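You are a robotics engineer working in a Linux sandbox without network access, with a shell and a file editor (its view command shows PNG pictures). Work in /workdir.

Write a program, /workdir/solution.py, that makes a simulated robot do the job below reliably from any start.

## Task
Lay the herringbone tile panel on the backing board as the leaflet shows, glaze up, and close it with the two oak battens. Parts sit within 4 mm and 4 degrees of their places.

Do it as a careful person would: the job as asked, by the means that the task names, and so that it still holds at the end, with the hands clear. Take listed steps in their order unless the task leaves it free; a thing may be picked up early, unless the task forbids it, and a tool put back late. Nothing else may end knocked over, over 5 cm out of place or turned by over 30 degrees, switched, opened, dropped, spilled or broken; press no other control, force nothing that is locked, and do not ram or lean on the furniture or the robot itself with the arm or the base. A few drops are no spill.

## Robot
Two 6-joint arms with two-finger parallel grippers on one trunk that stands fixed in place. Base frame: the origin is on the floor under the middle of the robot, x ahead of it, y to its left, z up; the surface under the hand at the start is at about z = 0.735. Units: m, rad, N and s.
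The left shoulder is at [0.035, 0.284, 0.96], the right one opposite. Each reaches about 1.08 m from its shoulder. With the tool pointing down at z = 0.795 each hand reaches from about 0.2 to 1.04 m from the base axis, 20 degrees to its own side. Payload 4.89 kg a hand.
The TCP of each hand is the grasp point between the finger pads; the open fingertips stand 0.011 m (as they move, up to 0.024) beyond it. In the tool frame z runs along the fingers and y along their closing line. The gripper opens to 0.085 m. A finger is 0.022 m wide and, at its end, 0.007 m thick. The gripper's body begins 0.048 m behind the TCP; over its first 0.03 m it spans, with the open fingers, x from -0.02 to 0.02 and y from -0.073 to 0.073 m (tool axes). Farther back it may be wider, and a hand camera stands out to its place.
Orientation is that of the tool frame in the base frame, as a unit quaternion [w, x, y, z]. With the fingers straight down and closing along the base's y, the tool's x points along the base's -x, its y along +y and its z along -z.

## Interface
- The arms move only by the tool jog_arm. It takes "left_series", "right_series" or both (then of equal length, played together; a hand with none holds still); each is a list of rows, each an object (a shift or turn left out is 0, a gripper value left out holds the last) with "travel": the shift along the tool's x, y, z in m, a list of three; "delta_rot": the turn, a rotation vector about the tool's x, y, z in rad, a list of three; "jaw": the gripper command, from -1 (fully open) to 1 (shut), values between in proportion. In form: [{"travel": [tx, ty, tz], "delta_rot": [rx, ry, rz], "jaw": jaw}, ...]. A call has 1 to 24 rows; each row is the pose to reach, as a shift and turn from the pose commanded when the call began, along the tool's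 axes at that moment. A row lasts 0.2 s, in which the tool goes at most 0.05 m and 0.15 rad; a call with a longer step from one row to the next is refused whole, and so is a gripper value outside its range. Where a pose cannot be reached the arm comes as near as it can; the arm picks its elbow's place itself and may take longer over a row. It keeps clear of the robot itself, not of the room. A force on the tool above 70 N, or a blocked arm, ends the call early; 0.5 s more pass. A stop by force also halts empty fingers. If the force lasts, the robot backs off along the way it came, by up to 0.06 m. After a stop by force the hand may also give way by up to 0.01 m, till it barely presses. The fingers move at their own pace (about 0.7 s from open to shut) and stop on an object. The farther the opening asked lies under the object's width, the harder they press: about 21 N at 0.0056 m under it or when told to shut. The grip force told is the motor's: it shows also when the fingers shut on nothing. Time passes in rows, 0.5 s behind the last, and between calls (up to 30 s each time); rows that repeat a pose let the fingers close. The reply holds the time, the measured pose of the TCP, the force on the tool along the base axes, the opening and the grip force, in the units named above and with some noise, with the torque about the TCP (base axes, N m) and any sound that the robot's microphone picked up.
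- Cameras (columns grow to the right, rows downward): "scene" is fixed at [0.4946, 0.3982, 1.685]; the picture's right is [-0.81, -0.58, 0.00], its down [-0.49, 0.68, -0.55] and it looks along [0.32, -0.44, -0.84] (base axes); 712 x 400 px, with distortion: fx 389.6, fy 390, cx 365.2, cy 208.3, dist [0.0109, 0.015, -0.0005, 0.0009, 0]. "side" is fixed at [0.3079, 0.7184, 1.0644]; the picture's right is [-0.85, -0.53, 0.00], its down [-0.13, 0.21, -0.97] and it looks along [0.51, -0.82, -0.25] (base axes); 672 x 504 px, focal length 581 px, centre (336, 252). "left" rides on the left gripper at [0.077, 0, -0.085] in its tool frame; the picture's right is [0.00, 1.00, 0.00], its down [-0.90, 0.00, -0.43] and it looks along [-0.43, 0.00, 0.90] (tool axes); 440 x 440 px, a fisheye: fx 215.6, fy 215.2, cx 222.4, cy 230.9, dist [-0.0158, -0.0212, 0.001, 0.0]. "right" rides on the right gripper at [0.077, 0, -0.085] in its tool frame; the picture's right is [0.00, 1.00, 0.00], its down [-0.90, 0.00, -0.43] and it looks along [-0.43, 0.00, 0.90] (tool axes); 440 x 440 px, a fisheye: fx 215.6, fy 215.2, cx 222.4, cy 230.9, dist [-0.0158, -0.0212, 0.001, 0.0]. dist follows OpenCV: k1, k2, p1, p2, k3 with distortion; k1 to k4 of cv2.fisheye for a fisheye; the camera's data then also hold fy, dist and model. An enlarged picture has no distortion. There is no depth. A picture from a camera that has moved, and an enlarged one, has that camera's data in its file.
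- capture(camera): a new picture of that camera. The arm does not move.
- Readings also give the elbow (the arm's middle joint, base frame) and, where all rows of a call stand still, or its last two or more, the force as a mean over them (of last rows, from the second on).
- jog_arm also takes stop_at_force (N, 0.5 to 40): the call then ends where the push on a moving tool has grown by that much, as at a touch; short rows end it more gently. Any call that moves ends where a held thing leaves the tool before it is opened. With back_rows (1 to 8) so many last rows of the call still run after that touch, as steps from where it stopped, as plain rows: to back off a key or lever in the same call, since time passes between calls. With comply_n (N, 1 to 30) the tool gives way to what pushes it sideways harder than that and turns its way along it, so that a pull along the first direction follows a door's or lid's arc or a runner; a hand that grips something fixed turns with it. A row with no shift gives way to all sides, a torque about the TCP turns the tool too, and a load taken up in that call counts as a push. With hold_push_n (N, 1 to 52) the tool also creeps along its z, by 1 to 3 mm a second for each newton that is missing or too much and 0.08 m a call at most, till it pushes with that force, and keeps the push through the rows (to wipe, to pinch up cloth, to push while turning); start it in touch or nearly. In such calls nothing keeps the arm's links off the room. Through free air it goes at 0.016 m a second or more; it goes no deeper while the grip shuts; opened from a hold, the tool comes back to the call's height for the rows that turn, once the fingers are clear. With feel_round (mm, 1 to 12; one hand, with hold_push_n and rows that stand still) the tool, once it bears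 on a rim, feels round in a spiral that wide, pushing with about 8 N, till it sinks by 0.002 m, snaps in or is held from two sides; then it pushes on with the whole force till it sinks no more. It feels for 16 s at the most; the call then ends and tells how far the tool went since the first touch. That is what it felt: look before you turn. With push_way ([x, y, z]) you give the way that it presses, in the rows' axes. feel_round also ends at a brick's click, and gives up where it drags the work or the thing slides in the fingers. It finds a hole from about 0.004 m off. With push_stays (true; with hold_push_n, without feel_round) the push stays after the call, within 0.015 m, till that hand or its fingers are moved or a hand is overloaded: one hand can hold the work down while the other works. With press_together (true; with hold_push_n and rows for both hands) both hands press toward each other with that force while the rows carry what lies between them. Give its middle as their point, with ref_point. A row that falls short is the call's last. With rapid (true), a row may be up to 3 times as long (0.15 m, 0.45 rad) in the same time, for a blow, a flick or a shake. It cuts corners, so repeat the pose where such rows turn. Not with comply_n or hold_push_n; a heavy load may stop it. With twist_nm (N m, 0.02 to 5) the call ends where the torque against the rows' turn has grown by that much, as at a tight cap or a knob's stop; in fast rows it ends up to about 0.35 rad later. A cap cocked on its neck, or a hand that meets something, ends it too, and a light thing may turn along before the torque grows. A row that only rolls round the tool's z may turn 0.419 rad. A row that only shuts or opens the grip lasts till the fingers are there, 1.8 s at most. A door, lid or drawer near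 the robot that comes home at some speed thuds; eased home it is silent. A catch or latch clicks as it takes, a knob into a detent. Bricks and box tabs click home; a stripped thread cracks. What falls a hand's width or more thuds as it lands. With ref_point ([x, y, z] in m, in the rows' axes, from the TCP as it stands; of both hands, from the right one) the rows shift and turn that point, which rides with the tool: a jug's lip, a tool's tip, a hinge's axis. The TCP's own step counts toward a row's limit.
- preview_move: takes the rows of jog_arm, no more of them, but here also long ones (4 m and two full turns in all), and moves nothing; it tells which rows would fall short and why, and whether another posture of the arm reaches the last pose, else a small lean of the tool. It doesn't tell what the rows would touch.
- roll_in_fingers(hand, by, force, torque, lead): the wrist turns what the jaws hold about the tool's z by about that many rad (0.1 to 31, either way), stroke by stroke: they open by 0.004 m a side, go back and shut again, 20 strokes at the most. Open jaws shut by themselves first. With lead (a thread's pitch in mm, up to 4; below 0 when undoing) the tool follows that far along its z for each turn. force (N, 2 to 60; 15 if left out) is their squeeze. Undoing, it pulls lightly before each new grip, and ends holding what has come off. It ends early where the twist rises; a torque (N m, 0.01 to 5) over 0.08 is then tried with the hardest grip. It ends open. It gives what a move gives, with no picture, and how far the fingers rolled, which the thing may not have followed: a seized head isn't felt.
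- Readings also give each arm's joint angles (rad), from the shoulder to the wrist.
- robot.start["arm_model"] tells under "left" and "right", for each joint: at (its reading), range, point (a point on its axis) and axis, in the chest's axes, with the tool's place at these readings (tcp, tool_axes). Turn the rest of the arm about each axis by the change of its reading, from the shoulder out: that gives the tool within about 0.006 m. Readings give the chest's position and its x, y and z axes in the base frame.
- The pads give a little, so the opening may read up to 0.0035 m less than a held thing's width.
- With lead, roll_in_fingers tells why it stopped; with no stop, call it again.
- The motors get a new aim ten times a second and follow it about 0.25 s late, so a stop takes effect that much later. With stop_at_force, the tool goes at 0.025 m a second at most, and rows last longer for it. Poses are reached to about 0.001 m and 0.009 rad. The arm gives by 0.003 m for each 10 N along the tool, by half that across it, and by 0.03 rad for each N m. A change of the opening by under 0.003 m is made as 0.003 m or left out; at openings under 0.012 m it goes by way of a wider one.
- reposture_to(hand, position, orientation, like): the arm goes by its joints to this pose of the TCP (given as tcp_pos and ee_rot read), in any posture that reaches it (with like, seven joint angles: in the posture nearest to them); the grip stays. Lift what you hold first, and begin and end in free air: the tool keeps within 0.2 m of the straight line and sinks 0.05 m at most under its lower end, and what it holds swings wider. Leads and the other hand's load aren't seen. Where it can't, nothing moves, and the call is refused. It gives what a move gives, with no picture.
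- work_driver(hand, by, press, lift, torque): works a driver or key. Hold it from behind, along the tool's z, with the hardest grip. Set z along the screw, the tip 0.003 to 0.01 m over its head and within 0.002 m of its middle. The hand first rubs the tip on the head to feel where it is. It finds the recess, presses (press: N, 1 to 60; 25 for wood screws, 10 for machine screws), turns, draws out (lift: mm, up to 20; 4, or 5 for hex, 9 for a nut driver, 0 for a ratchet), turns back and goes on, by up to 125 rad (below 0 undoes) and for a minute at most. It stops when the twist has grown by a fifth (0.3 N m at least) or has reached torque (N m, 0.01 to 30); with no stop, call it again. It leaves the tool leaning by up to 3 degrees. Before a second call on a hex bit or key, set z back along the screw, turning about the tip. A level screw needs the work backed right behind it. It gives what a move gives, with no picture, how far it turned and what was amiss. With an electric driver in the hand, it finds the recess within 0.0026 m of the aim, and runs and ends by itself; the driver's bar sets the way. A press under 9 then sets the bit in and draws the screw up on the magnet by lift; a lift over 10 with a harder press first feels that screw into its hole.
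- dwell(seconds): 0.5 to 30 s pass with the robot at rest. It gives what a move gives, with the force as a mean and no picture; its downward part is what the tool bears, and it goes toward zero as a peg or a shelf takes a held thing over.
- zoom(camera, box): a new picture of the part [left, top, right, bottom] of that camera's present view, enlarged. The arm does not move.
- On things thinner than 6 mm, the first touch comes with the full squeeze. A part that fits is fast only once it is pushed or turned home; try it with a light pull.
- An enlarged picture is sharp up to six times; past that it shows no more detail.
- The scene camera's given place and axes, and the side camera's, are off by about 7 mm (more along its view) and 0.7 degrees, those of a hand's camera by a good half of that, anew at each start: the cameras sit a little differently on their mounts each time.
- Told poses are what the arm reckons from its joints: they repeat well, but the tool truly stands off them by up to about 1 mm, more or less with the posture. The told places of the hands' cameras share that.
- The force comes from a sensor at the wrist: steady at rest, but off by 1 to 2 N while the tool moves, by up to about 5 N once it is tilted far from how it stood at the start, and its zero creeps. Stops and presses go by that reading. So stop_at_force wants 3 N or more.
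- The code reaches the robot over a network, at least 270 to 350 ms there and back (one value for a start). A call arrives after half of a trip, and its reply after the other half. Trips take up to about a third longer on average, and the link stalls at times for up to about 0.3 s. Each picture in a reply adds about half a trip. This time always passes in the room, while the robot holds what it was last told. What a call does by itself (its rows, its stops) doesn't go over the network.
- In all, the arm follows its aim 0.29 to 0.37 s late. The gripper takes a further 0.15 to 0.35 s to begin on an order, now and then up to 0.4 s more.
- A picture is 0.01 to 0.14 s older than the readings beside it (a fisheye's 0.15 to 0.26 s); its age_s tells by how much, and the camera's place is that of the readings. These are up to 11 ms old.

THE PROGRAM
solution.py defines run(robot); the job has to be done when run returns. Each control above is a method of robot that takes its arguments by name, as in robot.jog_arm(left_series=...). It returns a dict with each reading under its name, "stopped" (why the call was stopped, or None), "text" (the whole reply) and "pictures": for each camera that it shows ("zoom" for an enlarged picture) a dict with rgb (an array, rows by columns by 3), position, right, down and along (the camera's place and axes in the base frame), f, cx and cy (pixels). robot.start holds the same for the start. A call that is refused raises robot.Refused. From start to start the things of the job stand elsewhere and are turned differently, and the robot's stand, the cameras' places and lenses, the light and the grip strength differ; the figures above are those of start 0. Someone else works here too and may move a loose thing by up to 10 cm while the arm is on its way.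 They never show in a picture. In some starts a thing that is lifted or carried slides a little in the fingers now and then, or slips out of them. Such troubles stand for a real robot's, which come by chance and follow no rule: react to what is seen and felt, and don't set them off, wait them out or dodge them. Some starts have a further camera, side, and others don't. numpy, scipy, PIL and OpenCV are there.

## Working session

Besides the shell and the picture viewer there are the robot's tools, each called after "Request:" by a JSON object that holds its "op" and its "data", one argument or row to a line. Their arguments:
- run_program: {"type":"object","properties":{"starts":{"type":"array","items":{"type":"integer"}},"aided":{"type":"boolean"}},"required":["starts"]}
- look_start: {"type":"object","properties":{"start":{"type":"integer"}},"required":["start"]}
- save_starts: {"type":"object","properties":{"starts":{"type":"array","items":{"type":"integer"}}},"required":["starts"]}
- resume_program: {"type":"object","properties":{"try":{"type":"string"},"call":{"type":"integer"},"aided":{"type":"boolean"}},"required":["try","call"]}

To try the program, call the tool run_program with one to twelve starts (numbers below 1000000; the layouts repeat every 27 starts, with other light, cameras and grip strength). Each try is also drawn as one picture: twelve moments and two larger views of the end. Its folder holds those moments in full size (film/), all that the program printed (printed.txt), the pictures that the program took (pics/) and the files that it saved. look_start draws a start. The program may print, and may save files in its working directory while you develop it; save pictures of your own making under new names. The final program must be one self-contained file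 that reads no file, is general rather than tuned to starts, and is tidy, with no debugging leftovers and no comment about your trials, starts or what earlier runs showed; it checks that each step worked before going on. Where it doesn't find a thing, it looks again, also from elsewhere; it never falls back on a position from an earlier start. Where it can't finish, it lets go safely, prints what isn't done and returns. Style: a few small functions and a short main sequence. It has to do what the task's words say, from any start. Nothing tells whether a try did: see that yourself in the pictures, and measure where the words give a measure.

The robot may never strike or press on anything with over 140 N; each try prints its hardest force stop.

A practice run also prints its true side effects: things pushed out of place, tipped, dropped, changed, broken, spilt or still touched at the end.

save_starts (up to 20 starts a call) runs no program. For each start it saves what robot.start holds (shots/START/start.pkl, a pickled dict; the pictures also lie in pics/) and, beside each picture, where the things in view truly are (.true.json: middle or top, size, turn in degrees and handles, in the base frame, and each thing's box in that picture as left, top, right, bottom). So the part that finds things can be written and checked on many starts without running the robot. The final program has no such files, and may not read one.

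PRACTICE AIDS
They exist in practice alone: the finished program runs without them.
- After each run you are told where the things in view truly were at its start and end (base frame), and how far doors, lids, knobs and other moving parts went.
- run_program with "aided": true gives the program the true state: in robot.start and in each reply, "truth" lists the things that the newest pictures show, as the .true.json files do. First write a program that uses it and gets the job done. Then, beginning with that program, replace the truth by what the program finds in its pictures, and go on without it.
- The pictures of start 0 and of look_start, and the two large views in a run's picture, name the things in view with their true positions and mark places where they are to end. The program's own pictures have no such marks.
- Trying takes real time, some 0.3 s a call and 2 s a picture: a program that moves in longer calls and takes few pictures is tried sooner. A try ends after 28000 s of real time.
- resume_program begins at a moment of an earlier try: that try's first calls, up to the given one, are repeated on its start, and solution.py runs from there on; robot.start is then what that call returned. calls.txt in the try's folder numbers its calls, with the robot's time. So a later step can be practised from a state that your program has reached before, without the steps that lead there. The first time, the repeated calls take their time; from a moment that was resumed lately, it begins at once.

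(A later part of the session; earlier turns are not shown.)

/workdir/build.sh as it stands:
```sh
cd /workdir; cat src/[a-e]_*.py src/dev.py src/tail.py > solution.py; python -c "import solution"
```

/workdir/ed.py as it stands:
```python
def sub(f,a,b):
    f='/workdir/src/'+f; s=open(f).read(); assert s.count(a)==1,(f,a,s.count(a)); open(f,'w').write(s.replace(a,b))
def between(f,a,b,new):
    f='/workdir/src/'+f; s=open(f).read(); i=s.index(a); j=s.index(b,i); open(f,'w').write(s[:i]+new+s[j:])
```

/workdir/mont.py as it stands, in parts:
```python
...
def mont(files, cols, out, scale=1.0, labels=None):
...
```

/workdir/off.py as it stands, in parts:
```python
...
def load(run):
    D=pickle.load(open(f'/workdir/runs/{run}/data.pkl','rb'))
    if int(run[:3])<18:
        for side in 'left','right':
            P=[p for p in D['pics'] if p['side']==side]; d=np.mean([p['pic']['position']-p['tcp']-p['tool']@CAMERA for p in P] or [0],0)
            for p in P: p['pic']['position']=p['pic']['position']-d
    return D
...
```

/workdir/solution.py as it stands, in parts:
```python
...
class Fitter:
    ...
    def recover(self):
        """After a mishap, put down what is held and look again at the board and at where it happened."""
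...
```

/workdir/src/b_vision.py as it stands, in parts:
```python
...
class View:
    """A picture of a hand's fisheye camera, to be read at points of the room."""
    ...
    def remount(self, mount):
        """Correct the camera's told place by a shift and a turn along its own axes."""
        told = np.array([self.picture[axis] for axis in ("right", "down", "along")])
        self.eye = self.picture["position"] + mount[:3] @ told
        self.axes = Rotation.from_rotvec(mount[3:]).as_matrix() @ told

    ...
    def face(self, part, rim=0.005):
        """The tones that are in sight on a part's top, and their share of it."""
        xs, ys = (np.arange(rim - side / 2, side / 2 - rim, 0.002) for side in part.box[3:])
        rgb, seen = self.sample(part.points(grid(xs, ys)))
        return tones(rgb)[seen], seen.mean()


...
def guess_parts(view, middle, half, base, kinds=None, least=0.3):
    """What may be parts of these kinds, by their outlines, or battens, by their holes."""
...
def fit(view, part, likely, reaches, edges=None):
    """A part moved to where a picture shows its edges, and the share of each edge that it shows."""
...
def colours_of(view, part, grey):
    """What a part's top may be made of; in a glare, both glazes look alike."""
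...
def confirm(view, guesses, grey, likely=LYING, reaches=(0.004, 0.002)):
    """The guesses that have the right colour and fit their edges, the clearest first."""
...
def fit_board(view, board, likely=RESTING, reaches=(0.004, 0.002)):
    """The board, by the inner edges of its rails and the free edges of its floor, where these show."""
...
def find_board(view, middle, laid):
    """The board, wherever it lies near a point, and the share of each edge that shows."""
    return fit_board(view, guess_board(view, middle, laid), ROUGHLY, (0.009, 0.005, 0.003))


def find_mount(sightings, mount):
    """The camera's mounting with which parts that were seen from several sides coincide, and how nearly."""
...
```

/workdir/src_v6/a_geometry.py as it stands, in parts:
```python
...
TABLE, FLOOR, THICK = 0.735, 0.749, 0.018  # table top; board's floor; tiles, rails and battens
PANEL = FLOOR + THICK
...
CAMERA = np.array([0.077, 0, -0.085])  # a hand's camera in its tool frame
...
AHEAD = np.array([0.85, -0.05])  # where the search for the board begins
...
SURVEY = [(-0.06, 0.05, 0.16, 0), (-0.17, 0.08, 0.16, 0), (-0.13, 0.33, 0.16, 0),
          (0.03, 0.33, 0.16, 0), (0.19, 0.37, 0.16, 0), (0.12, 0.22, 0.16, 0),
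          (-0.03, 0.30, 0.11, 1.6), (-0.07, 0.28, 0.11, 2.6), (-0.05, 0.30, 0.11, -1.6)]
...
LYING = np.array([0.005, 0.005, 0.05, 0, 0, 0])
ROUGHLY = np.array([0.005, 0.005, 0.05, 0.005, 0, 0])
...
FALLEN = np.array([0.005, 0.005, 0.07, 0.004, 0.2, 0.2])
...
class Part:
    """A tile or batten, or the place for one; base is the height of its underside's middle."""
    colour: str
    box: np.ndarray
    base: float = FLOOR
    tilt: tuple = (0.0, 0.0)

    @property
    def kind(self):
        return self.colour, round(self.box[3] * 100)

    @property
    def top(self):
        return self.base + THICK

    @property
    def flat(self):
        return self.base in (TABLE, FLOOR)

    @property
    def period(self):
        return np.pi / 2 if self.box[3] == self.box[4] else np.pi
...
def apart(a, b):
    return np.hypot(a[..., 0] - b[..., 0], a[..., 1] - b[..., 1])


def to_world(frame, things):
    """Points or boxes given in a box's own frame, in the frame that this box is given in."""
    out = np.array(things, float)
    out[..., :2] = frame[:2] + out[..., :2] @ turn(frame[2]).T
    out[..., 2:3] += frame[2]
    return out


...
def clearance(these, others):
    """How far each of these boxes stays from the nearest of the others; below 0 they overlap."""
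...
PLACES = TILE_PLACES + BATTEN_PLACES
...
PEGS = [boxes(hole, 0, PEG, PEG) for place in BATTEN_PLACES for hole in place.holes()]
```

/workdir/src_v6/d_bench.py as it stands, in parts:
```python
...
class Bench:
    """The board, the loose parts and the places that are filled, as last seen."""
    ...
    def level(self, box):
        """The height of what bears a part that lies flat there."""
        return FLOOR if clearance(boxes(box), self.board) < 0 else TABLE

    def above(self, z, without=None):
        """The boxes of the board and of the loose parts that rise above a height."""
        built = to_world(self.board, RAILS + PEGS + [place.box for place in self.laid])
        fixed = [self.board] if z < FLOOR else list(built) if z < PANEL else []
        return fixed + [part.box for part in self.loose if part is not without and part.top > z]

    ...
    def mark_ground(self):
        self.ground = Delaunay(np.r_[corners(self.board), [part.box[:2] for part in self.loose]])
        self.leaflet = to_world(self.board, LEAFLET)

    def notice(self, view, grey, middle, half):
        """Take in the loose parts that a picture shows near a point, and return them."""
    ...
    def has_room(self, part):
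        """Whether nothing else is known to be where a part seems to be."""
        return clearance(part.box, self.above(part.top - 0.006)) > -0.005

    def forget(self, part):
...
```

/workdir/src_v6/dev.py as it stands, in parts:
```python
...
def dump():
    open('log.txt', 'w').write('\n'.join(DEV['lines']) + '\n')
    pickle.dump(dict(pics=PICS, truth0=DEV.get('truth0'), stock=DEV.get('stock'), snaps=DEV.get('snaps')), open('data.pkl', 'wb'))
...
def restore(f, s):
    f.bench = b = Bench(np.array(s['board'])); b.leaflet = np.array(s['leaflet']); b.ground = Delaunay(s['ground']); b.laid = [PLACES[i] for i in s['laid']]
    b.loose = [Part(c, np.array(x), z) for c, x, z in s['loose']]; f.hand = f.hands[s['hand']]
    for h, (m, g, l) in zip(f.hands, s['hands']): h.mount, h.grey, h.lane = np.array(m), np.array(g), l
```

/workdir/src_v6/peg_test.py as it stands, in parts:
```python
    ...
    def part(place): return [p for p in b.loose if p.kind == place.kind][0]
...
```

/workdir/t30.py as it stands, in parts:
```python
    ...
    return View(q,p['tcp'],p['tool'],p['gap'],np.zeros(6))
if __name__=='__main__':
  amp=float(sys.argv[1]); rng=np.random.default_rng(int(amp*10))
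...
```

View /workdir/v/f157.png

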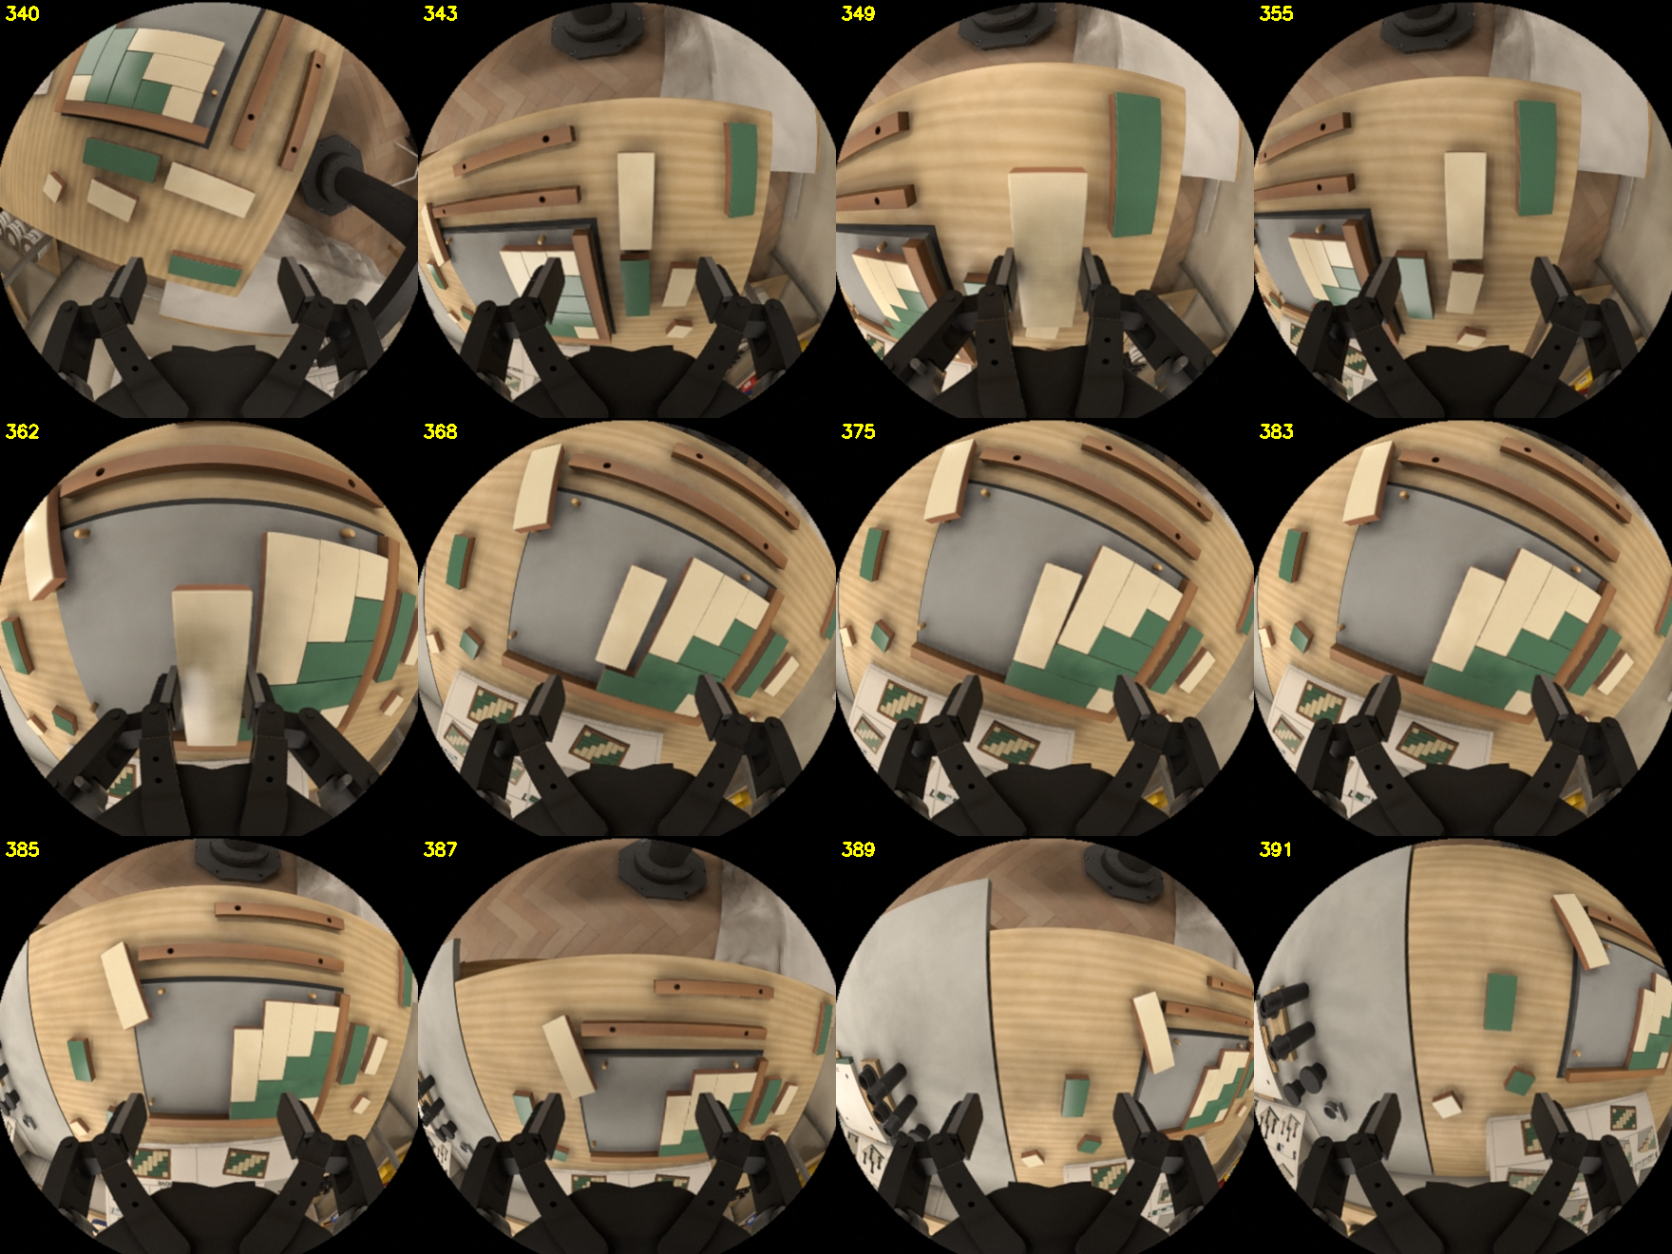

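```bash
cd /workdir; ls runs/021_start157/pics/*.png | sed 's/.*\///' | head -42 | tr '\n' ' '; cat off.py | head -60; python - <<'E'
from mont import mont
import glob
fs=sorted(glob.glob('runs/021_start157/pics/*.png'))
fs=[f for f in fs if 270<=int(f.split('/')[-1][:3])<=312][-8:]
mont(fs,4,'v/f157b.png',0.9,[f.split('/')[-1][:3] for f in fs])
E
```

```text
000_left.png 000_right.png 000_scene.png 000_side.png 003_right.png 006_right.png 008_right.png 011_right.png 014_right.png 016_right.png 020_right.png 022_right.png 025_right.png 029_right.png 033_left.png 036_left.png 038_left.png 041_left.png 043_left.png 047_left.png 050_left.png 052_left.png 056_left.png 059_left.png 063_right.png 071_right.png 078_right.png 086_right.png 094_right.png 103_right.png 105_right.png 113_right.png 115_right.png 123_right.png 130_right.png 137_right.png 145_right.png 153_right.png 156_right.png 163_right.png 166_right.png 173_right.png import pickle, sys, glob, time, numpy as np, cv2
from mont import mont
src=''.join(open(f).read() for f in sorted(glob.glob('/workdir/src/[a-e]_*.py'))+['/workdir/src/dev.py'])
import types; S=types.ModuleType('S'); sys.modules['S']=S; exec(compile(src,'S','exec'),S.__dict__)
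globals().update({k:v for k,v in S.__dict__.items() if not k.startswith('__')})
def load(run):
    D=pickle.load(open(f'/workdir/runs/{run}/data.pkl','rb'))
    if int(run[:3])<18:
        for side in 'left','right':
            P=[p for p in D['pics'] if p['side']==side]; d=np.mean([p['pic']['position']-p['tcp']-p['tool']@CAMERA for p in P] or [0],0)
            for p in P: p['pic']['position']=p['pic']['position']-d
    return D
def view(p,mount=None,wide=0):
    q=dict(p['pic']); q['rgb']=cv2.imdecode(q['rgb'],1)[...,::-1]
    return View(q,p['tcp'],p['tool'],p['gap']+wide,p['mount'] if mount is None else mount)
def raw(p): return cv2.imdecode(p['pic']['rgb'],1)
def tparts(T):
    return [Part(t['name'].split()[1],np.r_[t['centre'][:2],np.radians(t['yaw']),round(t['size'][0]/.04)*.04-.0008,.0392],round(t['centre'][2]-.009,3)) for t in T if 'tile' in t['name']]
def draw(v,mid,half,z,res,bxs=(),labels=None,gain=1.):
    steps=np.arange(-round(half/res),round(half/res)+1)*res
    xy=np.stack(np.meshgrid(mid[0]-steps,mid[1]-steps,indexing='ij'),-1); rgb,ok=v.sample(np.dstack([xy,np.full(xy.shape[:2],z)]))
    im=np.clip(rgb*gain*(0.6+0.4*ok[...,None])+~ok[...,None]*[40,0,0],0,255).astype(np.uint8)[...,::-1].copy()
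    for i,b in enumerate(bxs):
        P=((xy[0,0]-corners(b))/res)[:,::-1]
        cv2.polylines(im,[np.int32(P*16)],True,(255,0,0),1,cv2.LINE_AA,4)
        if labels: cv2.putText(im,str(labels[i]),tuple(np.int32(P.mean(0)-[8,-4]).tolist()),0,.45,(0,0,255))
    return im
def lines(run): return open(f'/workdir/runs/{run}/log.txt').read().split('\n')
def pics_before(run,word):
    L=lines(run); n=None; out=[]
    for l in L:
        if '   pic' in l: n=int(l.split()[-1])
        if word in l: out.append((n,l))
    return out
```

View /workdir/v/f157b.png

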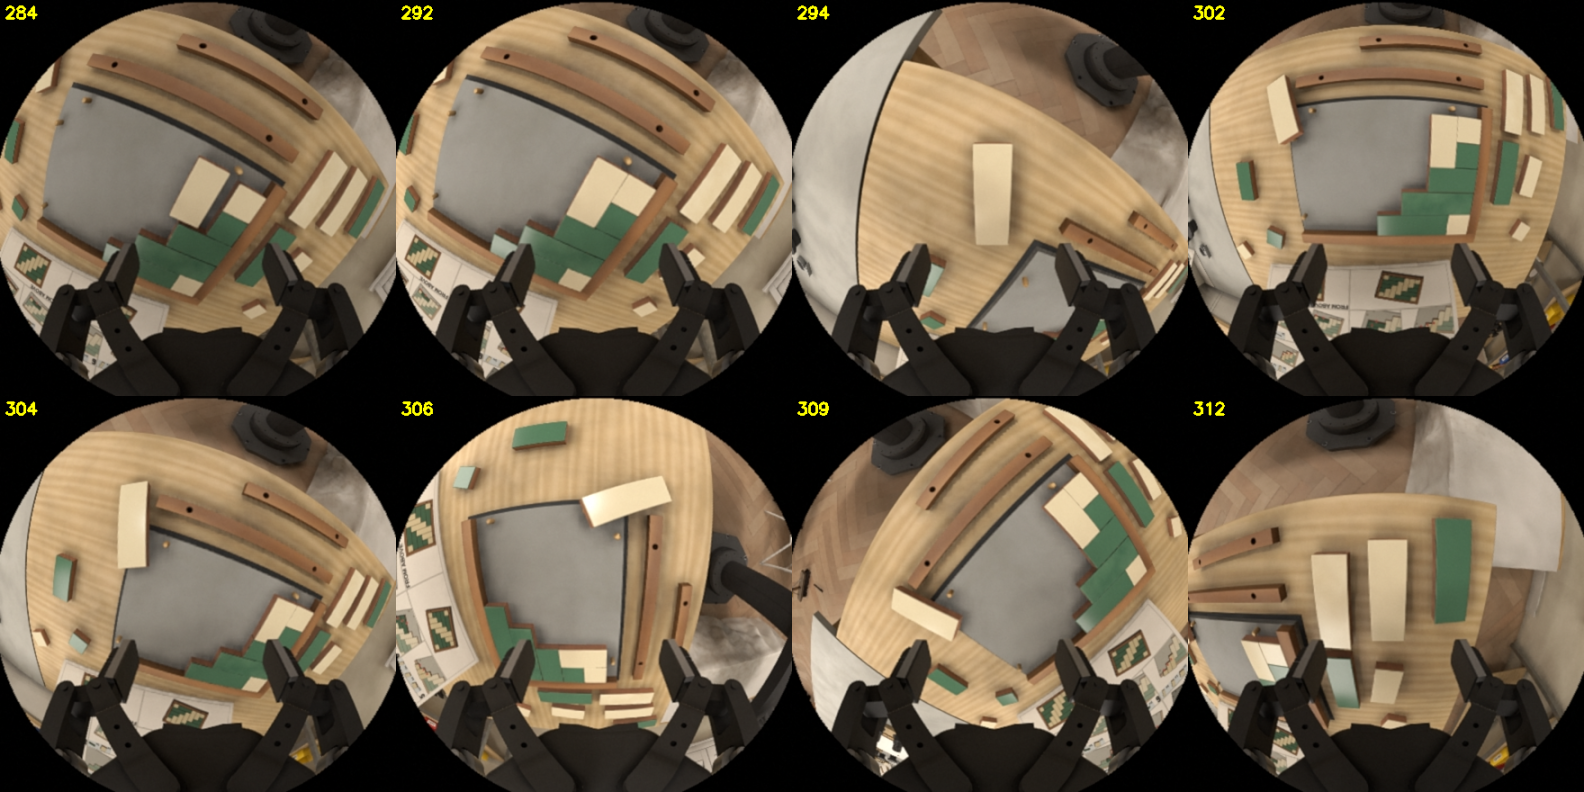

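```bash
cd /workdir; cat > t40.py <<'E'
from off import *
import json
S.log=lambda *a,**k: None
D='runs/021_start157/pics/'
CA=np.array([[0,1,0],[-0.90,0,-0.43],[-0.43,0,0.90]]); CA=Rotation.from_matrix(CA/np.linalg.norm(CA,axis=1)[:,None]).as_matrix()
def V(n,mount=np.zeros(6)):
    f=glob.glob(D+'%03d_*.png'%n)[0]; j=json.load(open(f[:-4]+'.json'))
    p={k:(np.array(v) if isinstance(v,list) else v) for k,v in j.items()}; p['rgb']=cv2.imread(f)[...,::-1]
    told=np.array([p[a] for a in('right','down','along')]); tool=told.T@CA
    return View(p,p['position']-tool@CAMERA,tool,0.085,mount)
def setup():
    v0=V(3); board,_=find_board(v0,AHEAD,[]); board=fit_board(v0,board)[0]
    ns=[6,8,11,14,16,20,22,25,29]; views=[(V(n),board[:2]+[a,-b]) for n,(a,b,_,_) in zip(ns,SURVEY)]
    grey=np.median(views[0][0].face(Part('board',board,FLOOR-THICK),0.04)[0],0); mount=np.zeros(6)
    for likely in ROUGHLY,LYING:
        s=[(v,p) for v,spot in views for p in confirm(v,guess_parts(v,spot,0.22,TABLE),grey,likely)]
        mount,sc=find_mount(s,mount)
        for v,_ in views: v.remount(mount)
    board=fit_board(V(63,mount),board)[0]
    return board,grey,mount
if __name__=='__main__':
    board,grey,mount=setup(); print(board,grey,mount); pickle.dump((board,grey,mount),open('s157.pkl','wb'))
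    b=Bench(board); b.laid=PLACES[:9]; mid=np.array([.726,-.262])
    for n in 302,304,306,309,385,387,389,391,400,403:
        v=V(n,mount); print('pic',n)
        G=[g for base in np.arange(TABLE,PANEL+.005,.008) for g in guess_parts(v,mid,.03,base,[('cream',12)],.2) if g.colour=='cream']
        for g in G:
            c0=colours_of(v,replace(g,box=g.box*[1,1,1,.85,.85]),grey)
            p,s=fit(v,g,FALLEN,(0.008,0.004,0.002))
            print('  g',np.round(g.box[:3]*1000),round(g.base,3),c0,'->',np.round(p.box[:3]*1000),'%.4f'%p.base,np.round(p.tilt,2),np.round(s,2),colours_of(v,p,grey),'level',b.level(p.box),'room',b.has_room(p))
E
python t40.py
```

```text
[ 0.9 -0.1 -0.   0.2  0.3] [ 5.   0.  -0.1] [-0. -0. -0. -0. -0. -0.]
pic 302
  g [ 727. -270.  209.] 0.735 ['cream'] -> [ 723. -262.  376.] 0.7510 [-0.3 -0. ] [1. 1. 1. 1.] ['cream'] level 0.735 room True
  g [ 727. -265.  209.] 0.743 ['cream'] -> [ 723. -261.  377.] 0.7513 [-0.3 -0. ] [1. 1. 1. 1.] ['cream'] level 0.735 room True
  g [ 726. -260.  209.] 0.751 ['cream'] -> [ 723. -261.  377.] 0.7515 [-0.3 -0. ] [1. 1. 1. 1.] ['cream'] level 0.735 room True
  g [ 735. -252.  314.] 0.759 ['cream'] -> [ 736. -245.  314.] 0.7749 [-0.1  0.1] [0.2 0.9 1.  0.9] [] level 0.749 room True
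  g [ 716. -252.  157.] 0.767 [] -> [ 723. -258.  369.] 0.7585 [-0.2  0. ] [1.  1.  0.2 1. ] ['cream'] level 0.735 room True
  g [ 736. -247.  314.] 0.767 [] -> [ 736. -245.  315.] 0.7750 [-0.1  0.1] [0.2 0.9 1.  0.9] [] level 0.749 room True
pic 304
  g [ 727. -266.  314.] 0.735 ['cream'] -> [ 723. -262.  379.] 0.7509 [-0.3 -0. ] [1. 1. 1. 1.] ['cream'] level 0.735 room True
  g [ 727. -264.  262.] 0.743 ['cream'] -> [ 723. -262.  379.] 0.7509 [-0.3 -0. ] [1. 1. 1. 1.] ['cream'] level 0.735 room True
  g [ 726. -262.  262.] 0.751 ['cream'] -> [ 723. -262.  379.] 0.7510 [-0.3 -0. ] [1. 1. 1. 1.] ['cream'] level 0.735 room True
  g [ 720. -259.  262.] 0.759 ['cream'] -> [ 723. -261.  380.] 0.7511 [-0.3 -0. ] [1. 1. 1. 1.] ['cream'] level 0.735 room True
  g [ 720. -256.  262.] 0.767 ['cream'] -> [ 723. -261.  380.] 0.7511 [-0.3 -0. ] [1. 1. 1. 1.] ['cream'] level 0.735 room True
pic 306
  g [ 726. -262.  367.] 0.735 ['cream'] -> [ 722. -262.  377.] 0.7501 [-0.2 -0. ] [1. 1. 1. 1.] ['cream'] level 0.735 room True
  g [ 726. -262.  367.] 0.743 ['cream'] -> [ 722. -262.  377.] 0.7501 [-0.2 -0. ] [1. 1. 1. 1.] ['cream'] level 0.735 room True
  g [ 732. -259.  367.] 0.751 ['cream'] -> [ 722. -262.  377.] 0.7501 [-0.2 -0. ] [1. 1. 1. 1.] ['cream'] level 0.735 room True
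  g [ 733. -258.  367.] 0.759 ['cream'] -> [ 732. -258.  374.] 0.7678 [-0.2  0.3] [0.2 1.  0.2 1. ] [] level 0.735 room True
  g [ 718. -264.  367.] 0.767 [] -> [ 722. -262.  377.] 0.7510 [-0.3 -0. ] [1. 1. 1. 1.] ['cream'] level 0.735 room True
  g [ 735. -256.  367.] 0.767 ['cream'] -> [ 732. -258.  374.] 0.7731 [-0.2  0.4] [0.4 1.  0.2 1. ] [] level 0.735 room True
pic 309
  g [ 727. -272.  209.] 0.735 ['cream'] -> [ 722. -262.  380.] 0.7506 [-0.3 -0. ] [1.  1.  1.  0.9] ['cream'] level 0.735 room True
  g [ 727. -266.  209.] 0.743 ['cream'] -> [ 722. -262.  380.] 0.7507 [-0.3 -0. ] [1.  1.  1.  0.9] ['cream'] level 0.735 room True
  g [ 727. -260.  209.] 0.751 ['cream'] -> [ 722. -261.  382.] 0.7510 [-0.3 -0. ] [1.  1.  1.  0.9] ['cream'] level 0.735 room True
  g [ 723. -254.  157.] 0.759 ['cream'] -> [ 722. -261.  382.] 0.7512 [-0.3 -0. ] [1.  1.  1.  0.9] ['cream'] level 0.735 room True
  g [ 724. -248.  209.] 0.767 ['cream'] -> [ 722. -261.  382.] 0.7512 [-0.3 -0. ] [1.  1.  1.  0.9] ['cream'] level 0.735 room True
pic 385
  g [ 727. -268.  262.] 0.735 ['cream'] -> [ 723. -262.  377.] 0.7510 [-0.3 -0. ] [1. 1. 1. 1.] ['cream'] level 0.735 room True
  g [ 727. -265.  262.] 0.743 ['cream'] -> [ 723. -262.  380.] 0.7515 [-0.3 -0. ] [1. 1. 1. 1.] ['cream'] level 0.735 room True
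  g [ 727. -260.  262.] 0.751 ['cream'] -> [ 723. -262.  380.] 0.7516 [-0.3 -0. ] [1. 1. 1. 1.] ['cream'] level 0.735 room True
  g [ 722. -258.  209.] 0.759 ['cream'] -> [ 723. -262.  381.] 0.7518 [-0.3 -0. ] [1. 1. 1. 1.] ['cream'] level 0.735 room True
  g [ 723. -253.  209.] 0.767 ['cream'] -> [ 723. -261.  381.] 0.7519 [-0.3 -0. ] [1. 1. 1. 1.] ['cream'] level 0.735 room True
pic 387
  g [ 733. -240. 3037.] 0.735 ['oak'] -> [ 729. -236. 2959.] 0.7510 [-0.   0.6] [1.  0.1 1.  0.1] ['oak'] level 0.735 room False
  g [ 727. -240. 3037.] 0.743 ['oak'] -> [ 728. -239. 3005.] 0.7538 [-0.1  0.5] [0.8 0.1 0.6 0.1] [] level 0.735 room False
  g [ 724. -260.  262.] 0.751 ['cream'] -> [ 722. -262.  374.] 0.7504 [-0.2 -0. ] [1. 1. 1. 1.] ['cream'] level 0.735 room True
  g [ 726. -237. 3037.] 0.751 ['oak'] -> [ 722. -233. 2951.] 0.7666 [-0.1  0.6] [0.8 0.1 0.8 0.3] [] level 0.735 room True
  g [ 722. -258.  262.] 0.759 ['cream'] -> [ 722. -262.  374.] 0.7505 [-0.2 -0. ] [1. 1. 1. 1.] ['cream'] level 0.735 room True
  g [ 723. -234. 2985.] 0.759 ['oak'] -> [ 722. -233. 2950.] 0.7678 [-0.1  0.6] [0.8 0.1 0.8 0.3] [] level 0.735 room True
  g [ 717. -254.  262.] 0.767 ['cream'] -> [ 722. -262.  369.] 0.7510 [-0.2 -0. ] [1. 1. 1. 1.] ['cream'] level 0.735 room True
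pic 389
  g [ 722. -256.  471.] 0.735 ['cream'] -> [ 724. -257.  381.] 0.7386 [-0.2  0.2] [0. 1. 1. 1.] ['cream'] level 0.735 room True
  g [ 735. -244.  314.] 0.735 ['cream'] -> [ 723. -262.  383.] 0.7493 [-0.2  0.1] [1. 1. 0. 1.] ['cream'] level 0.735 room True
  g [ 722. -260.  471.] 0.743 ['cream'] -> [ 722. -263.  384.] 0.7512 [-0.2  0. ] [1. 1. 1. 1.] ['cream'] level 0.735 room True
  g [ 733. -254.  209.] 0.743 ['cream'] -> [ 723. -262.  383.] 0.7498 [-0.2  0.1] [1. 1. 0. 1.] ['cream'] level 0.735 room True
  g [ 720. -264.  471.] 0.751 ['cream'] -> [ 722. -263.  386.] 0.7516 [-0.2  0. ] [1. 1. 1. 1.] ['cream'] level 0.735 room True
  g [ 732. -259.  209.] 0.751 ['cream'] -> [ 722. -263.  384.] 0.7513 [-0.2  0. ] [1. 1. 1. 1.] ['cream'] level 0.735 room True
  g [ 722. -266.  471.] 0.759 ['cream'] -> [ 722. -263.  386.] 0.7518 [-0.2  0. ] [1. 1. 1. 1.] ['cream'] level 0.735 room True
  g [ 720. -271.  419.] 0.767 ['cream'] -> [ 722. -263.  386.] 0.7517 [-0.2  0. ] [1. 1. 1. 1.] ['cream'] level 0.735 room True
pic 391
  g [ 720. -250.  524.] 0.735 ['cream'] -> [ 722. -262.  373.] 0.7509 [-0.3  0. ] [1. 1. 1. 1.] ['cream'] level 0.735 room True
  g [ 723. -256.  524.] 0.743 ['cream'] -> [ 722. -262.  373.] 0.7509 [-0.3  0. ] [1. 1. 1. 1.] ['cream'] level 0.735 room True
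  g [ 726. -262.  524.] 0.751 ['cream'] -> [ 722. -263.  370.] 0.7512 [-0.3  0. ] [1. 1. 1. 1.] ['cream'] level 0.735 room True
  g [ 729. -266.  576.] 0.759 ['cream'] -> [ 722. -263.  368.] 0.7515 [-0.3  0. ] [1. 1. 1. 1.] ['cream'] level 0.735 room True
  g [ 736. -274.  419.] 0.767 [] -> [ 734. -274.  312.] 0.7698 [-0.2  0.1] [0.6 0.3 1.  0.3] [] level 0.735 room True
pic 400
  g [ 735. -264.  419.] 0.751 [] -> [ 724. -265.  352.] 0.7534 [-0.3  0. ] [0.  0.5 1.  0.8] ['cream'] level 0.735 room True
  g [ 741. -272.  367.] 0.759 [] -> [ 740. -274.  302.] 0.7623 [-0.1  0.1] [0.4 0.1 1.  0.3] [] level 0.735 room True
pic 403
  g [ 722. -256.  471.] 0.735 ['cream'] -> [ 723. -263.  376.] 0.7510 [-0.3  0. ] [1. 1. 1. 1.] ['cream'] level 0.735 room True
  g [ 726. -258.  471.] 0.743 ['cream'] -> [ 723. -263.  375.] 0.7514 [-0.3  0. ] [1. 1. 1. 1.] ['cream'] level 0.735 room True
  g [ 739. -280.    0.] 0.751 ['oak'] -> [ 737. -277.   16.] 0.7463 [0.2 0.8] [0.2 0.1 0.8 0.1] ['oak'] level 0.735 room True
  g [ 732. -259.  419.] 0.751 ['cream'] -> [ 723. -263.  375.] 0.7515 [-0.3  0. ] [1. 1. 1. 1.] ['cream'] level 0.735 room True
  g [ 735. -260.  367.] 0.759 ['cream'] -> [ 732. -263.  399.] 0.7632 [-0.2 -0.1] [0.2 1.  1.  1. ] ['cream'] level 0.735 room True
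  g [ 723. -265.  262.] 0.767 [] -> [ 723. -263.  376.] 0.7534 [-0.3 -0. ] [1. 1. 0. 1.] ['cream'] level 0.735 room True
  g [ 738. -264.  471.] 0.767 ['cream'] -> [ 733. -263.  398.] 0.7639 [-0.2 -0.1] [0.2 1.  1.  1. ] [] level 0.735 room True
```

```bash
cd /workdir; cat > t41.py <<'E'
from t40 import *
np.set_printoptions(precision=4,suppress=True,linewidth=150)
board,grey,mount=pickle.load(open('s157.pkl','rb')); print(board,mount)
b=Bench(board); b.laid=PLACES[:7]
for n,(a,be,_,_) in zip([6,8,11,14,16,20,22,25,29],SURVEY): b.notice(V(n,mount),grey,board[:2]+[a,-be],.22)
b.mark_ground()
print([(p.kind,np.round(p.box[:2]*1000)) for p in b.loose])
b.loose=[p for p in b.loose if p.colour=='oak' or apart(p.box,np.array([.848,-.377]))<.01]
for n in 302,304,306,309,385,387,389,391:
    v=V(n,mount); bd,s=fit_board(v,board); print(n,'board',bd[:3],s)
    if n==302: b.board=bd
    seen=b.notice(v,grey,np.array([.726,-.262]),.16)
    print('   ',[(p.kind,np.round(p.box[:3]*1000),round(p.base,4),round(float(clearance(p.box,to_world(b.board,PEGS))),4)) for p in seen])
    b.loose=[p for p in b.loose if p.kind!=('cream',12)]
E
python t41.py
```

```text
[ 0.8552 -0.0947 -0.0012  0.24    0.32  ] [-0.0006 -0.001  -0.0045 -0.0116 -0.0029 -0.0019]
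[(('green', 12), array([ 829., -486.])), (('cream', 12), array([ 688., -340.])), (('green', 8), array([ 847., -376.])), (('cream', 8), array([ 825., -312.])), (('cream', 4), array([ 909., -312.])), (('cream', 4), array([ 928., -504.])), (('green', 4), array([ 976., -335.])), (('cream', 4), array([1024., -455.])), (('green', 12), array([ 703., -483.])), (('oak', 30), array([685., -92.])), (('oak', 20), array([619., -39.]))]
302 board [ 0.8552 -0.094  -0.002 ] [0.   0.85 0.1  0.5 ]
    [(('cream', 12), array([ 723., -262.,  376.]), np.float64(0.751), -0.0011)]
304 board [ 0.8552 -0.0945 -0.0057] [0.   0.35 0.1  0.5 ]
    [(('cream', 12), array([ 723., -262.,  379.]), np.float64(0.7509), -0.0008)]
306 board [ 0.8552 -0.0947 -0.007 ] [0.   0.45 0.1  0.75]
    [(('cream', 12), array([ 722., -262.,  377.]), np.float64(0.7501), -0.0)]
309 board [ 0.8552 -0.0934  0.0021] [0.   0.9  0.05 0.25]
    [(('cream', 12), array([ 722., -262.,  380.]), np.float64(0.7506), -0.0006)]
385 board [ 0.8552 -0.094  -0.0045] [0.  0.8 0.1 0.5]
    [(('cream', 12), array([ 723., -262.,  377.]), np.float64(0.751), -0.0007)]
387 board [ 0.8552 -0.0946  0.0004] [0.   0.3  0.15 0.6 ]
    [(('cream', 12), array([ 722., -262.,  374.]), np.float64(0.7504), -0.0)]
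389 board [ 0.8552 -0.0947 -0.0012] [0.   0.15 0.1  0.3 ]
    [(('cream', 12), array([ 722., -263.,  384.]), np.float64(0.7512), 0.0001)]
391 board [ 0.8552 -0.0939 -0.0026] [0.05 0.   0.   0.7 ]
    [(('cream', 12), array([ 722., -262.,  373.]), np.float64(0.7509), -0.0001)]
```

```bash
cd /workdir; cat > t41.py <<'E'
from t40 import *
np.set_printoptions(precision=4,suppress=True,linewidth=150)
board,grey,mount=pickle.load(open('s157.pkl','rb'))
v=V(63,mount); board,s=find_board(v,board[:2],[]); board=fit_board(v,board)[0]; print(board,s)
pickle.dump((board,grey,mount),open('s157.pkl','wb'))
b=Bench(board); b.laid=PLACES[:7]
for n,(a,be,_,_) in zip([6,8,11,14,16,20,22,25,29],SURVEY): b.notice(V(n,mount),grey,board[:2]+[a,-be],.22)
b.mark_ground()
b.loose=[p for p in b.loose if p.colour=='oak' or apart(p.box,np.array([.848,-.377]))<.01]
t=np.array([.7228,-.262,.378,.1192,.0392])
for n in 302,304,306,309,385,387,389,391:
    v=V(n,mount); bd,s=fit_board(v,board)
    if n==302: b.board=bd; print(bd,s)
    seen=b.notice(v,grey,np.array([.726,-.262]),.16)
    print(n,[(p.kind,np.round(p.box[:3]*1000),round(float(p.base),4)) for p in seen],'clearance to pegs',clearance(t,to_world(b.board,PEGS)))
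    b.loose=[p for p in b.loose if p.kind!=('cream',12)]
E
python t41.py
```

```text
[ 0.8492 -0.0946 -0.0006  0.24    0.32  ] [0.8 0.2 0.3 1. ]
[ 0.8485 -0.0939 -0.      0.24    0.32  ] [0.45 0.85 0.95 0.6 ]
302 [] clearance to pegs -0.006701499470649304
304 [] clearance to pegs -0.006701499470649304
306 [] clearance to pegs -0.006701499470649304
309 [] clearance to pegs -0.006701499470649304
385 [] clearance to pegs -0.006701499470649304
387 [] clearance to pegs -0.006701499470649304
389 [] clearance to pegs -0.006701499470649304
391 [] clearance to pegs -0.006701499470649304
```

```bash
cd /workdir; python - <<'E'
from ed import sub
sub('d_bench.py', '''        """Whether nothing else is known to be where a part seems to be."""
        return clearance(part.box, self.above(part.top - 0.006)) > -0.005
''', '''        """Whether nothing else is known to be where a part seems to be, except what it may lean on."""
        raised_end = part.top + abs(part.tilt[0]) * part.box[3] / 2
        return clearance(part.box, self.above(raised_end - 0.006)) > -0.005
''')
E
python t41.py; sh build.sh
```

```text
[ 0.8492 -0.0946 -0.0006  0.24    0.32  ] [0.8 0.2 0.3 1. ]
[ 0.8485 -0.0939 -0.0001  0.24    0.32  ] [0.45 0.85 0.95 0.6 ]
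302 [(('cream', 12), array([ 723., -262.,  376.]), 0.751), (('cream', 12), array([ 723., -261.,  377.]), 0.7513), (('cream', 12), array([ 723., -261.,  377.]), 0.7515)] clearance to pegs -0.006716005385099089
304 [(('cream', 12), array([ 723., -262.,  379.]), 0.7509), (('cream', 12), array([ 723., -262.,  379.]), 0.7509), (('cream', 12), array([ 723., -262.,  379.]), 0.751)] clearance to pegs -0.006716005385099089
306 [(('cream', 12), array([ 722., -262.,  377.]), 0.7501), (('cream', 12), array([ 722., -262.,  377.]), 0.7501), (('cream', 12), array([ 722., -262.,  377.]), 0.7501)] clearance to pegs -0.006716005385099089
309 [(('cream', 12), array([ 722., -262.,  380.]), 0.7506), (('cream', 12), array([ 722., -262.,  380.]), 0.7507), (('cream', 12), array([ 722., -261.,  382.]), 0.751)] clearance to pegs -0.006716005385099089
385 [(('cream', 12), array([ 723., -262.,  377.]), 0.751), (('cream', 12), array([ 723., -262.,  380.]), 0.7515), (('cream', 12), array([ 723., -262.,  380.]), 0.7516)] clearance to pegs -0.006716005385099089
387 [(('cream', 12), array([ 722., -262.,  374.]), 0.7504), (('cream', 12), array([ 722., -262.,  374.]), 0.7505), (('cream', 12), array([ 722., -262.,  369.]), 0.751)] clearance to pegs -0.006716005385099089
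389 [(('cream', 12), array([ 722., -263.,  384.]), 0.7512), (('cream', 12), array([ 722., -263.,  386.]), 0.7516), (('cream', 12), array([ 722., -263.,  384.]), 0.7513)] clearance to pegs -0.006716005385099089
391 [(('cream', 12), array([ 722., -262.,  373.]), 0.7509), (('cream', 12), array([ 722., -262.,  373.]), 0.7509), (('cream', 12), array([ 722., -263.,  370.]), 0.7512)] clearance to pegs -0.006716005385099089
```

Request:
{"op": "run_program", "data": {
  "starts": [157]
}}

```text
start 157: the program ran to its end; ended at 1366 s after 628 calls; force stops 0; side effects: none; picture: runs/022_start157/film.png
truly, at the start (base frame, m): long cream tile middle [0.703, 0.123, 0.744], turned -3.0 degrees; long cream tile middle [0.689, -0.34, 0.744], turned 25.0 degrees; long cream tile middle [0.69, 0.187, 0.744], turned 0.0 degrees; long green tile middle [0.83, -0.486, 0.744], turned -89.0 degrees; long green tile middle [0.665, 0.257, 0.744], turned -176.0 degrees; long green tile middle [0.705, -0.484, 0.744], turned 125.0 degrees; long green tile middle [0.839, 0.118, 0.744], turned 0.0 degrees; short cream tile middle [0.826, -0.312, 0.744], turned 0.0 degrees; short cream tile middle [0.84, 0.183, 0.744], turned -9.0 degrees; short green tile middle [0.848, -0.377, 0.744], turned -3.0 degrees; short green tile middle [0.841, 0.258, 0.744], turned 2.0 degrees; square cream tile middle [0.929, -0.504, 0.744], turned -16.0 degrees; square cream tile middle [1.025, -0.456, 0.744], turned 116.0 degrees; square cream tile middle [0.91, -0.312, 0.744], turned 11.0 degrees; square cream tile middle [0.963, 0.196, 0.744], turned -114.0 degrees; square green tile middle [0.977, -0.335, 0.744], turned 158.0 degrees
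truly, at the end (base frame, m): long cream tile middle [0.891, -0.134, 0.758], turned 0.0 degrees; long cream tile middle [0.812, -0.054, 0.758], turned 0.0 degrees; long cream tile middle [0.851, -0.094, 0.758], turned 0.0 degrees; long green tile middle [0.891, -0.014, 0.758], turned -90.0 degrees; long green tile middle [0.812, -0.174, 0.758], turned -89.0 degrees; long green tile middle [0.931, -0.054, 0.758], turned 90.0 degrees; long green tile middle [0.772, -0.134, 0.758], turned -89.0 degrees; short cream tile middle [0.792, -0.014, 0.758], turned 0.0 degrees; short cream tile middle [0.911, -0.174, 0.758], turned 0.0 degrees; short green tile middle [0.851, -0.195, 0.758], turned -89.0 degrees; short green tile middle [0.852, 0.006, 0.758], turned 90.0 degrees; square cream tile middle [0.772, 0.026, 0.758], turned 0.0 degrees; square cream tile middle [0.772, -0.214, 0.758], turned 90.0 degrees; square cream tile middle [0.931, 0.026, 0.758], turned 0.0 degrees; square cream tile middle [0.931, -0.214, 0.758], turned -180.0 degrees; square green tile middle [0.891, -0.214, 0.758], turned 90.0 degrees
Looking again, as the fingers did not get the part.
Looking again, as the part slipped out of the fingers.
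Counter({' the fingers did not get the part': 1, ' the part slipped out of the fingers': 1})
```

```bash
cd /workdir; python - <<'E'
from ed import sub
sub('d_bench.py', '''        raised_end = part.top + abs(part.tilt[0]) * part.box[3] / 2
        return clearance(part.box, self.above(raised_end - 0.006)) > -0.005
''', '''        return clearance(part.box, self.above(part.peak - 0.006)) > -0.005
''')
sub('d_bench.py','part is not without and part.top > z]','part is not without and part.peak > z]')
sub('a_geometry.py','''    @property
    def flat(self):''','''    @property
    def peak(self):
        """The height of its higher end."""
        return self.top + abs(self.tilt[0]) * self.box[3] / 2

    @property
    def flat(self):''')
E
python t41.py | cut -c1-120; grep -n "\.top" src/[a-e]_*.py | cut -c1-150; cat resume.py; cat src/tail.py; python - <<'E'
import glob
caps=[l.split()[0] for l in open('runs/021_start157/calls.txt') if 'capture' in l]
pics=[f.split('/')[-1][:-4] for f in sorted(glob.glob('runs/021_start157/pics/*.png')) if '/000_' not in f]
print(len(caps),len(pics),[(p,c) for p,c in zip(pics,caps) if 290<int(p[:3])<390])
E
```

```text
[ 0.8492 -0.0946 -0.0006  0.24    0.32  ] [0.8 0.2 0.3 1. ]
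[ 0.8485 -0.0939 -0.0001  0.24    0.32  ] [0.45 0.85 0.95 0.6 ]
302 [(('cream', 12), array([ 723., -262.,  376.]), 0.751)] clearance to pegs -0.006712411549813474
304 [(('cream', 12), array([ 723., -262.,  379.]), 0.7509)] clearance to pegs -0.006712411549813474
306 [(('cream', 12), array([ 722., -262.,  377.]), 0.7501)] clearance to pegs -0.006712411549813474
309 [(('cream', 12), array([ 722., -262.,  380.]), 0.7506)] clearance to pegs -0.006712411549813474
385 [(('cream', 12), array([ 723., -262.,  377.]), 0.751)] clearance to pegs -0.006712411549813474
387 [(('cream', 12), array([ 722., -262.,  374.]), 0.7504)] clearance to pegs -0.006712411549813474
389 [(('cream', 12), array([ 722., -263.,  384.]), 0.7512)] clearance to pegs -0.006712411549813474
391 [(('cream', 12), array([ 722., -262.,  373.]), 0.7509)] clearance to pegs -0.006712411549813474
src/a_geometry.py:87:        return self.top + abs(self.tilt[0]) * self.box[3] / 2
src/a_geometry.py:100:        return np.r_[self.box[:2], self.top], axes
src/b_vision.py:104:               for spot in batten.holes() for hole in find_holes(view, spot, 0.03, batten.top))
src/e_job.py:160:        above = hand.stance(part.box, max(TRAVEL, part.top + 0.015), hand.yaw_near(yaw))
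src/e_job.py:236:        lean = max(hand.least_lean(box, part.top) for box in (part.box, goal))
src/e_job.py:238:        start = hand.stance(part.box, part.top, lean=lean)
# python resume.py RUN PLACE [clear] : builds solution.py that, when resumed, starts at that place; prints the call number
import sys,pickle,os
os.system('sh build.sh'); s=pickle.load(open(f'runs/{sys.argv[1]}/data.pkl','rb'))['snaps'][int(sys.argv[2])]
if len(sys.argv)>3: s['loose']=[]
open('solution.py','a').write(f'\n_ts = Fitter.take_stock\nFitter.take_stock = lambda f: restore(f, {s!r}) if f.hand.robot.start["clock"] > 50 else _ts(f)\n'); print('call',s['call'])
real_run = run
def run(robot):
    try: real_run(Spy(robot))
    except Exception: log(traceback.format_exc()); print(traceback.format_exc())
    print(Counter(l.split('MISHAP')[1] for l in DEV['lines'] if 'MISHAP' in l))
    dump()
131 131 [('292_right', '253'), ('294_right', '255'), ('302_right', '263'), ('304_right', '265'), ('306_right', '267'), ('309_right', '269'), ('312_right', '272'), ('318_right', '278'), ('325_right', '284'), ('332_right', '291'), ('334_right', '293'), ('336_right', '295'), ('338_right', '297'), ('340_right', '299'), ('343_right', '301'), ('349_right', '307'), ('355_right', '313'), ('362_right', '319'), ('368_right', '325'), ('375_right', '332'), ('383_right', '339'), ('385_right', '341'), ('387_right', '343'), ('389_right', '345')]
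```

```bash
cd /workdir; grep -n -A14 "def snapshot\|def restore" src/dev.py | cut -c1-220; python - <<'E'
import pickle,os,numpy as np
os.system('sh build.sh')
s=pickle.load(open('runs/022_start157/data.pkl','rb'))['snaps'][7]
print({k:(v if k!='loose' else [(p[0],np.round(np.array(p[1])[[0,1,3]]*1000).tolist()) for p in v]) for k,v in s.items() if k in('loose','laid','call')})
E
```

```text
30:def snapshot(f, place):
31-    b = f.bench
32-    DEV.setdefault('snaps', {})[PLACES.index(place)] = dict(call=DEV['n'], board=b.board.tolist(), leaflet=b.leaflet.tolist(), ground=b.ground.points.tolist(), laid=[PLACES.index(p) for p in b.laid],
33-        loose=[(p.colour, p.box.tolist(), float(p.base)) for p in b.loose], hand=f.hands.index(f.hand), hands=[(h.mount.tolist(), h.grey.tolist(), float(h.lane)) for h in f.hands])
34:def restore(f, s):
35-    f.bench = b = Bench(np.array(s['board'])); b.leaflet = np.array(s['leaflet']); b.ground = Delaunay(s['ground']); b.laid = [PLACES[i] for i in s['laid']]
36-    b.loose = [Part(c, np.array(x), z) for c, x, z in s['loose']]; f.hand = f.hands[s['hand']]
37-    for h, (m, g, l) in zip(f.hands, s['hands']): h.mount, h.grey, h.lane = np.array(m), np.array(g), l
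{'call': 251, 'laid': [0, 1, 2, 3, 4, 5, 6], 'loose': [('green', [847.0, -377.0, 79.0]), ('cream', [963.0, 196.0, 39.0]), ('green', [665.0, 257.0, 119.0]), ('cream', [690.0, 187.0, 119.0]), ('cream', [839.0, 182.0, 79.0]), ('green', [839.0, 118.0, 119.0]), ('cream', [703.0, 124.0, 119.0]), ('oak', [686.0, -92.0, 299.0]), ('oak', [620.0, -40.0, 199.0]), ('cream', [688.0, -341.0, 119.0]), ('green', [976.0, -335.0, 39.0]), ('cream', [1024.0, -456.0, 39.0])]}
```

```bash
cd /workdir; python - <<'E'
import pickle,os,numpy as np
os.system('sh build.sh')
s=pickle.load(open('runs/022_start157/data.pkl','rb'))['snaps'][7]
s['loose']=[p for p in s['loose'] if abs(p[1][1]+.341)>.003 or p[1][3]<.1]; s['hand']=0
open('solution.py','a').write(f'\nFitter.take_stock = lambda f: (restore(f, {s!r}), f.recover())\n')
print(len(s['loose']))
E
sed -n 258,264p runs/021_start157/calls.txt
```

```text
11
258 600.1 s jog_arm
259 603.2 s jog_arm
260 605.4 s jog_arm
261 606.6 s jog_arm
262 608.6 s jog_arm
263 609.0 s capture
264 611.0 s jog_arm
```

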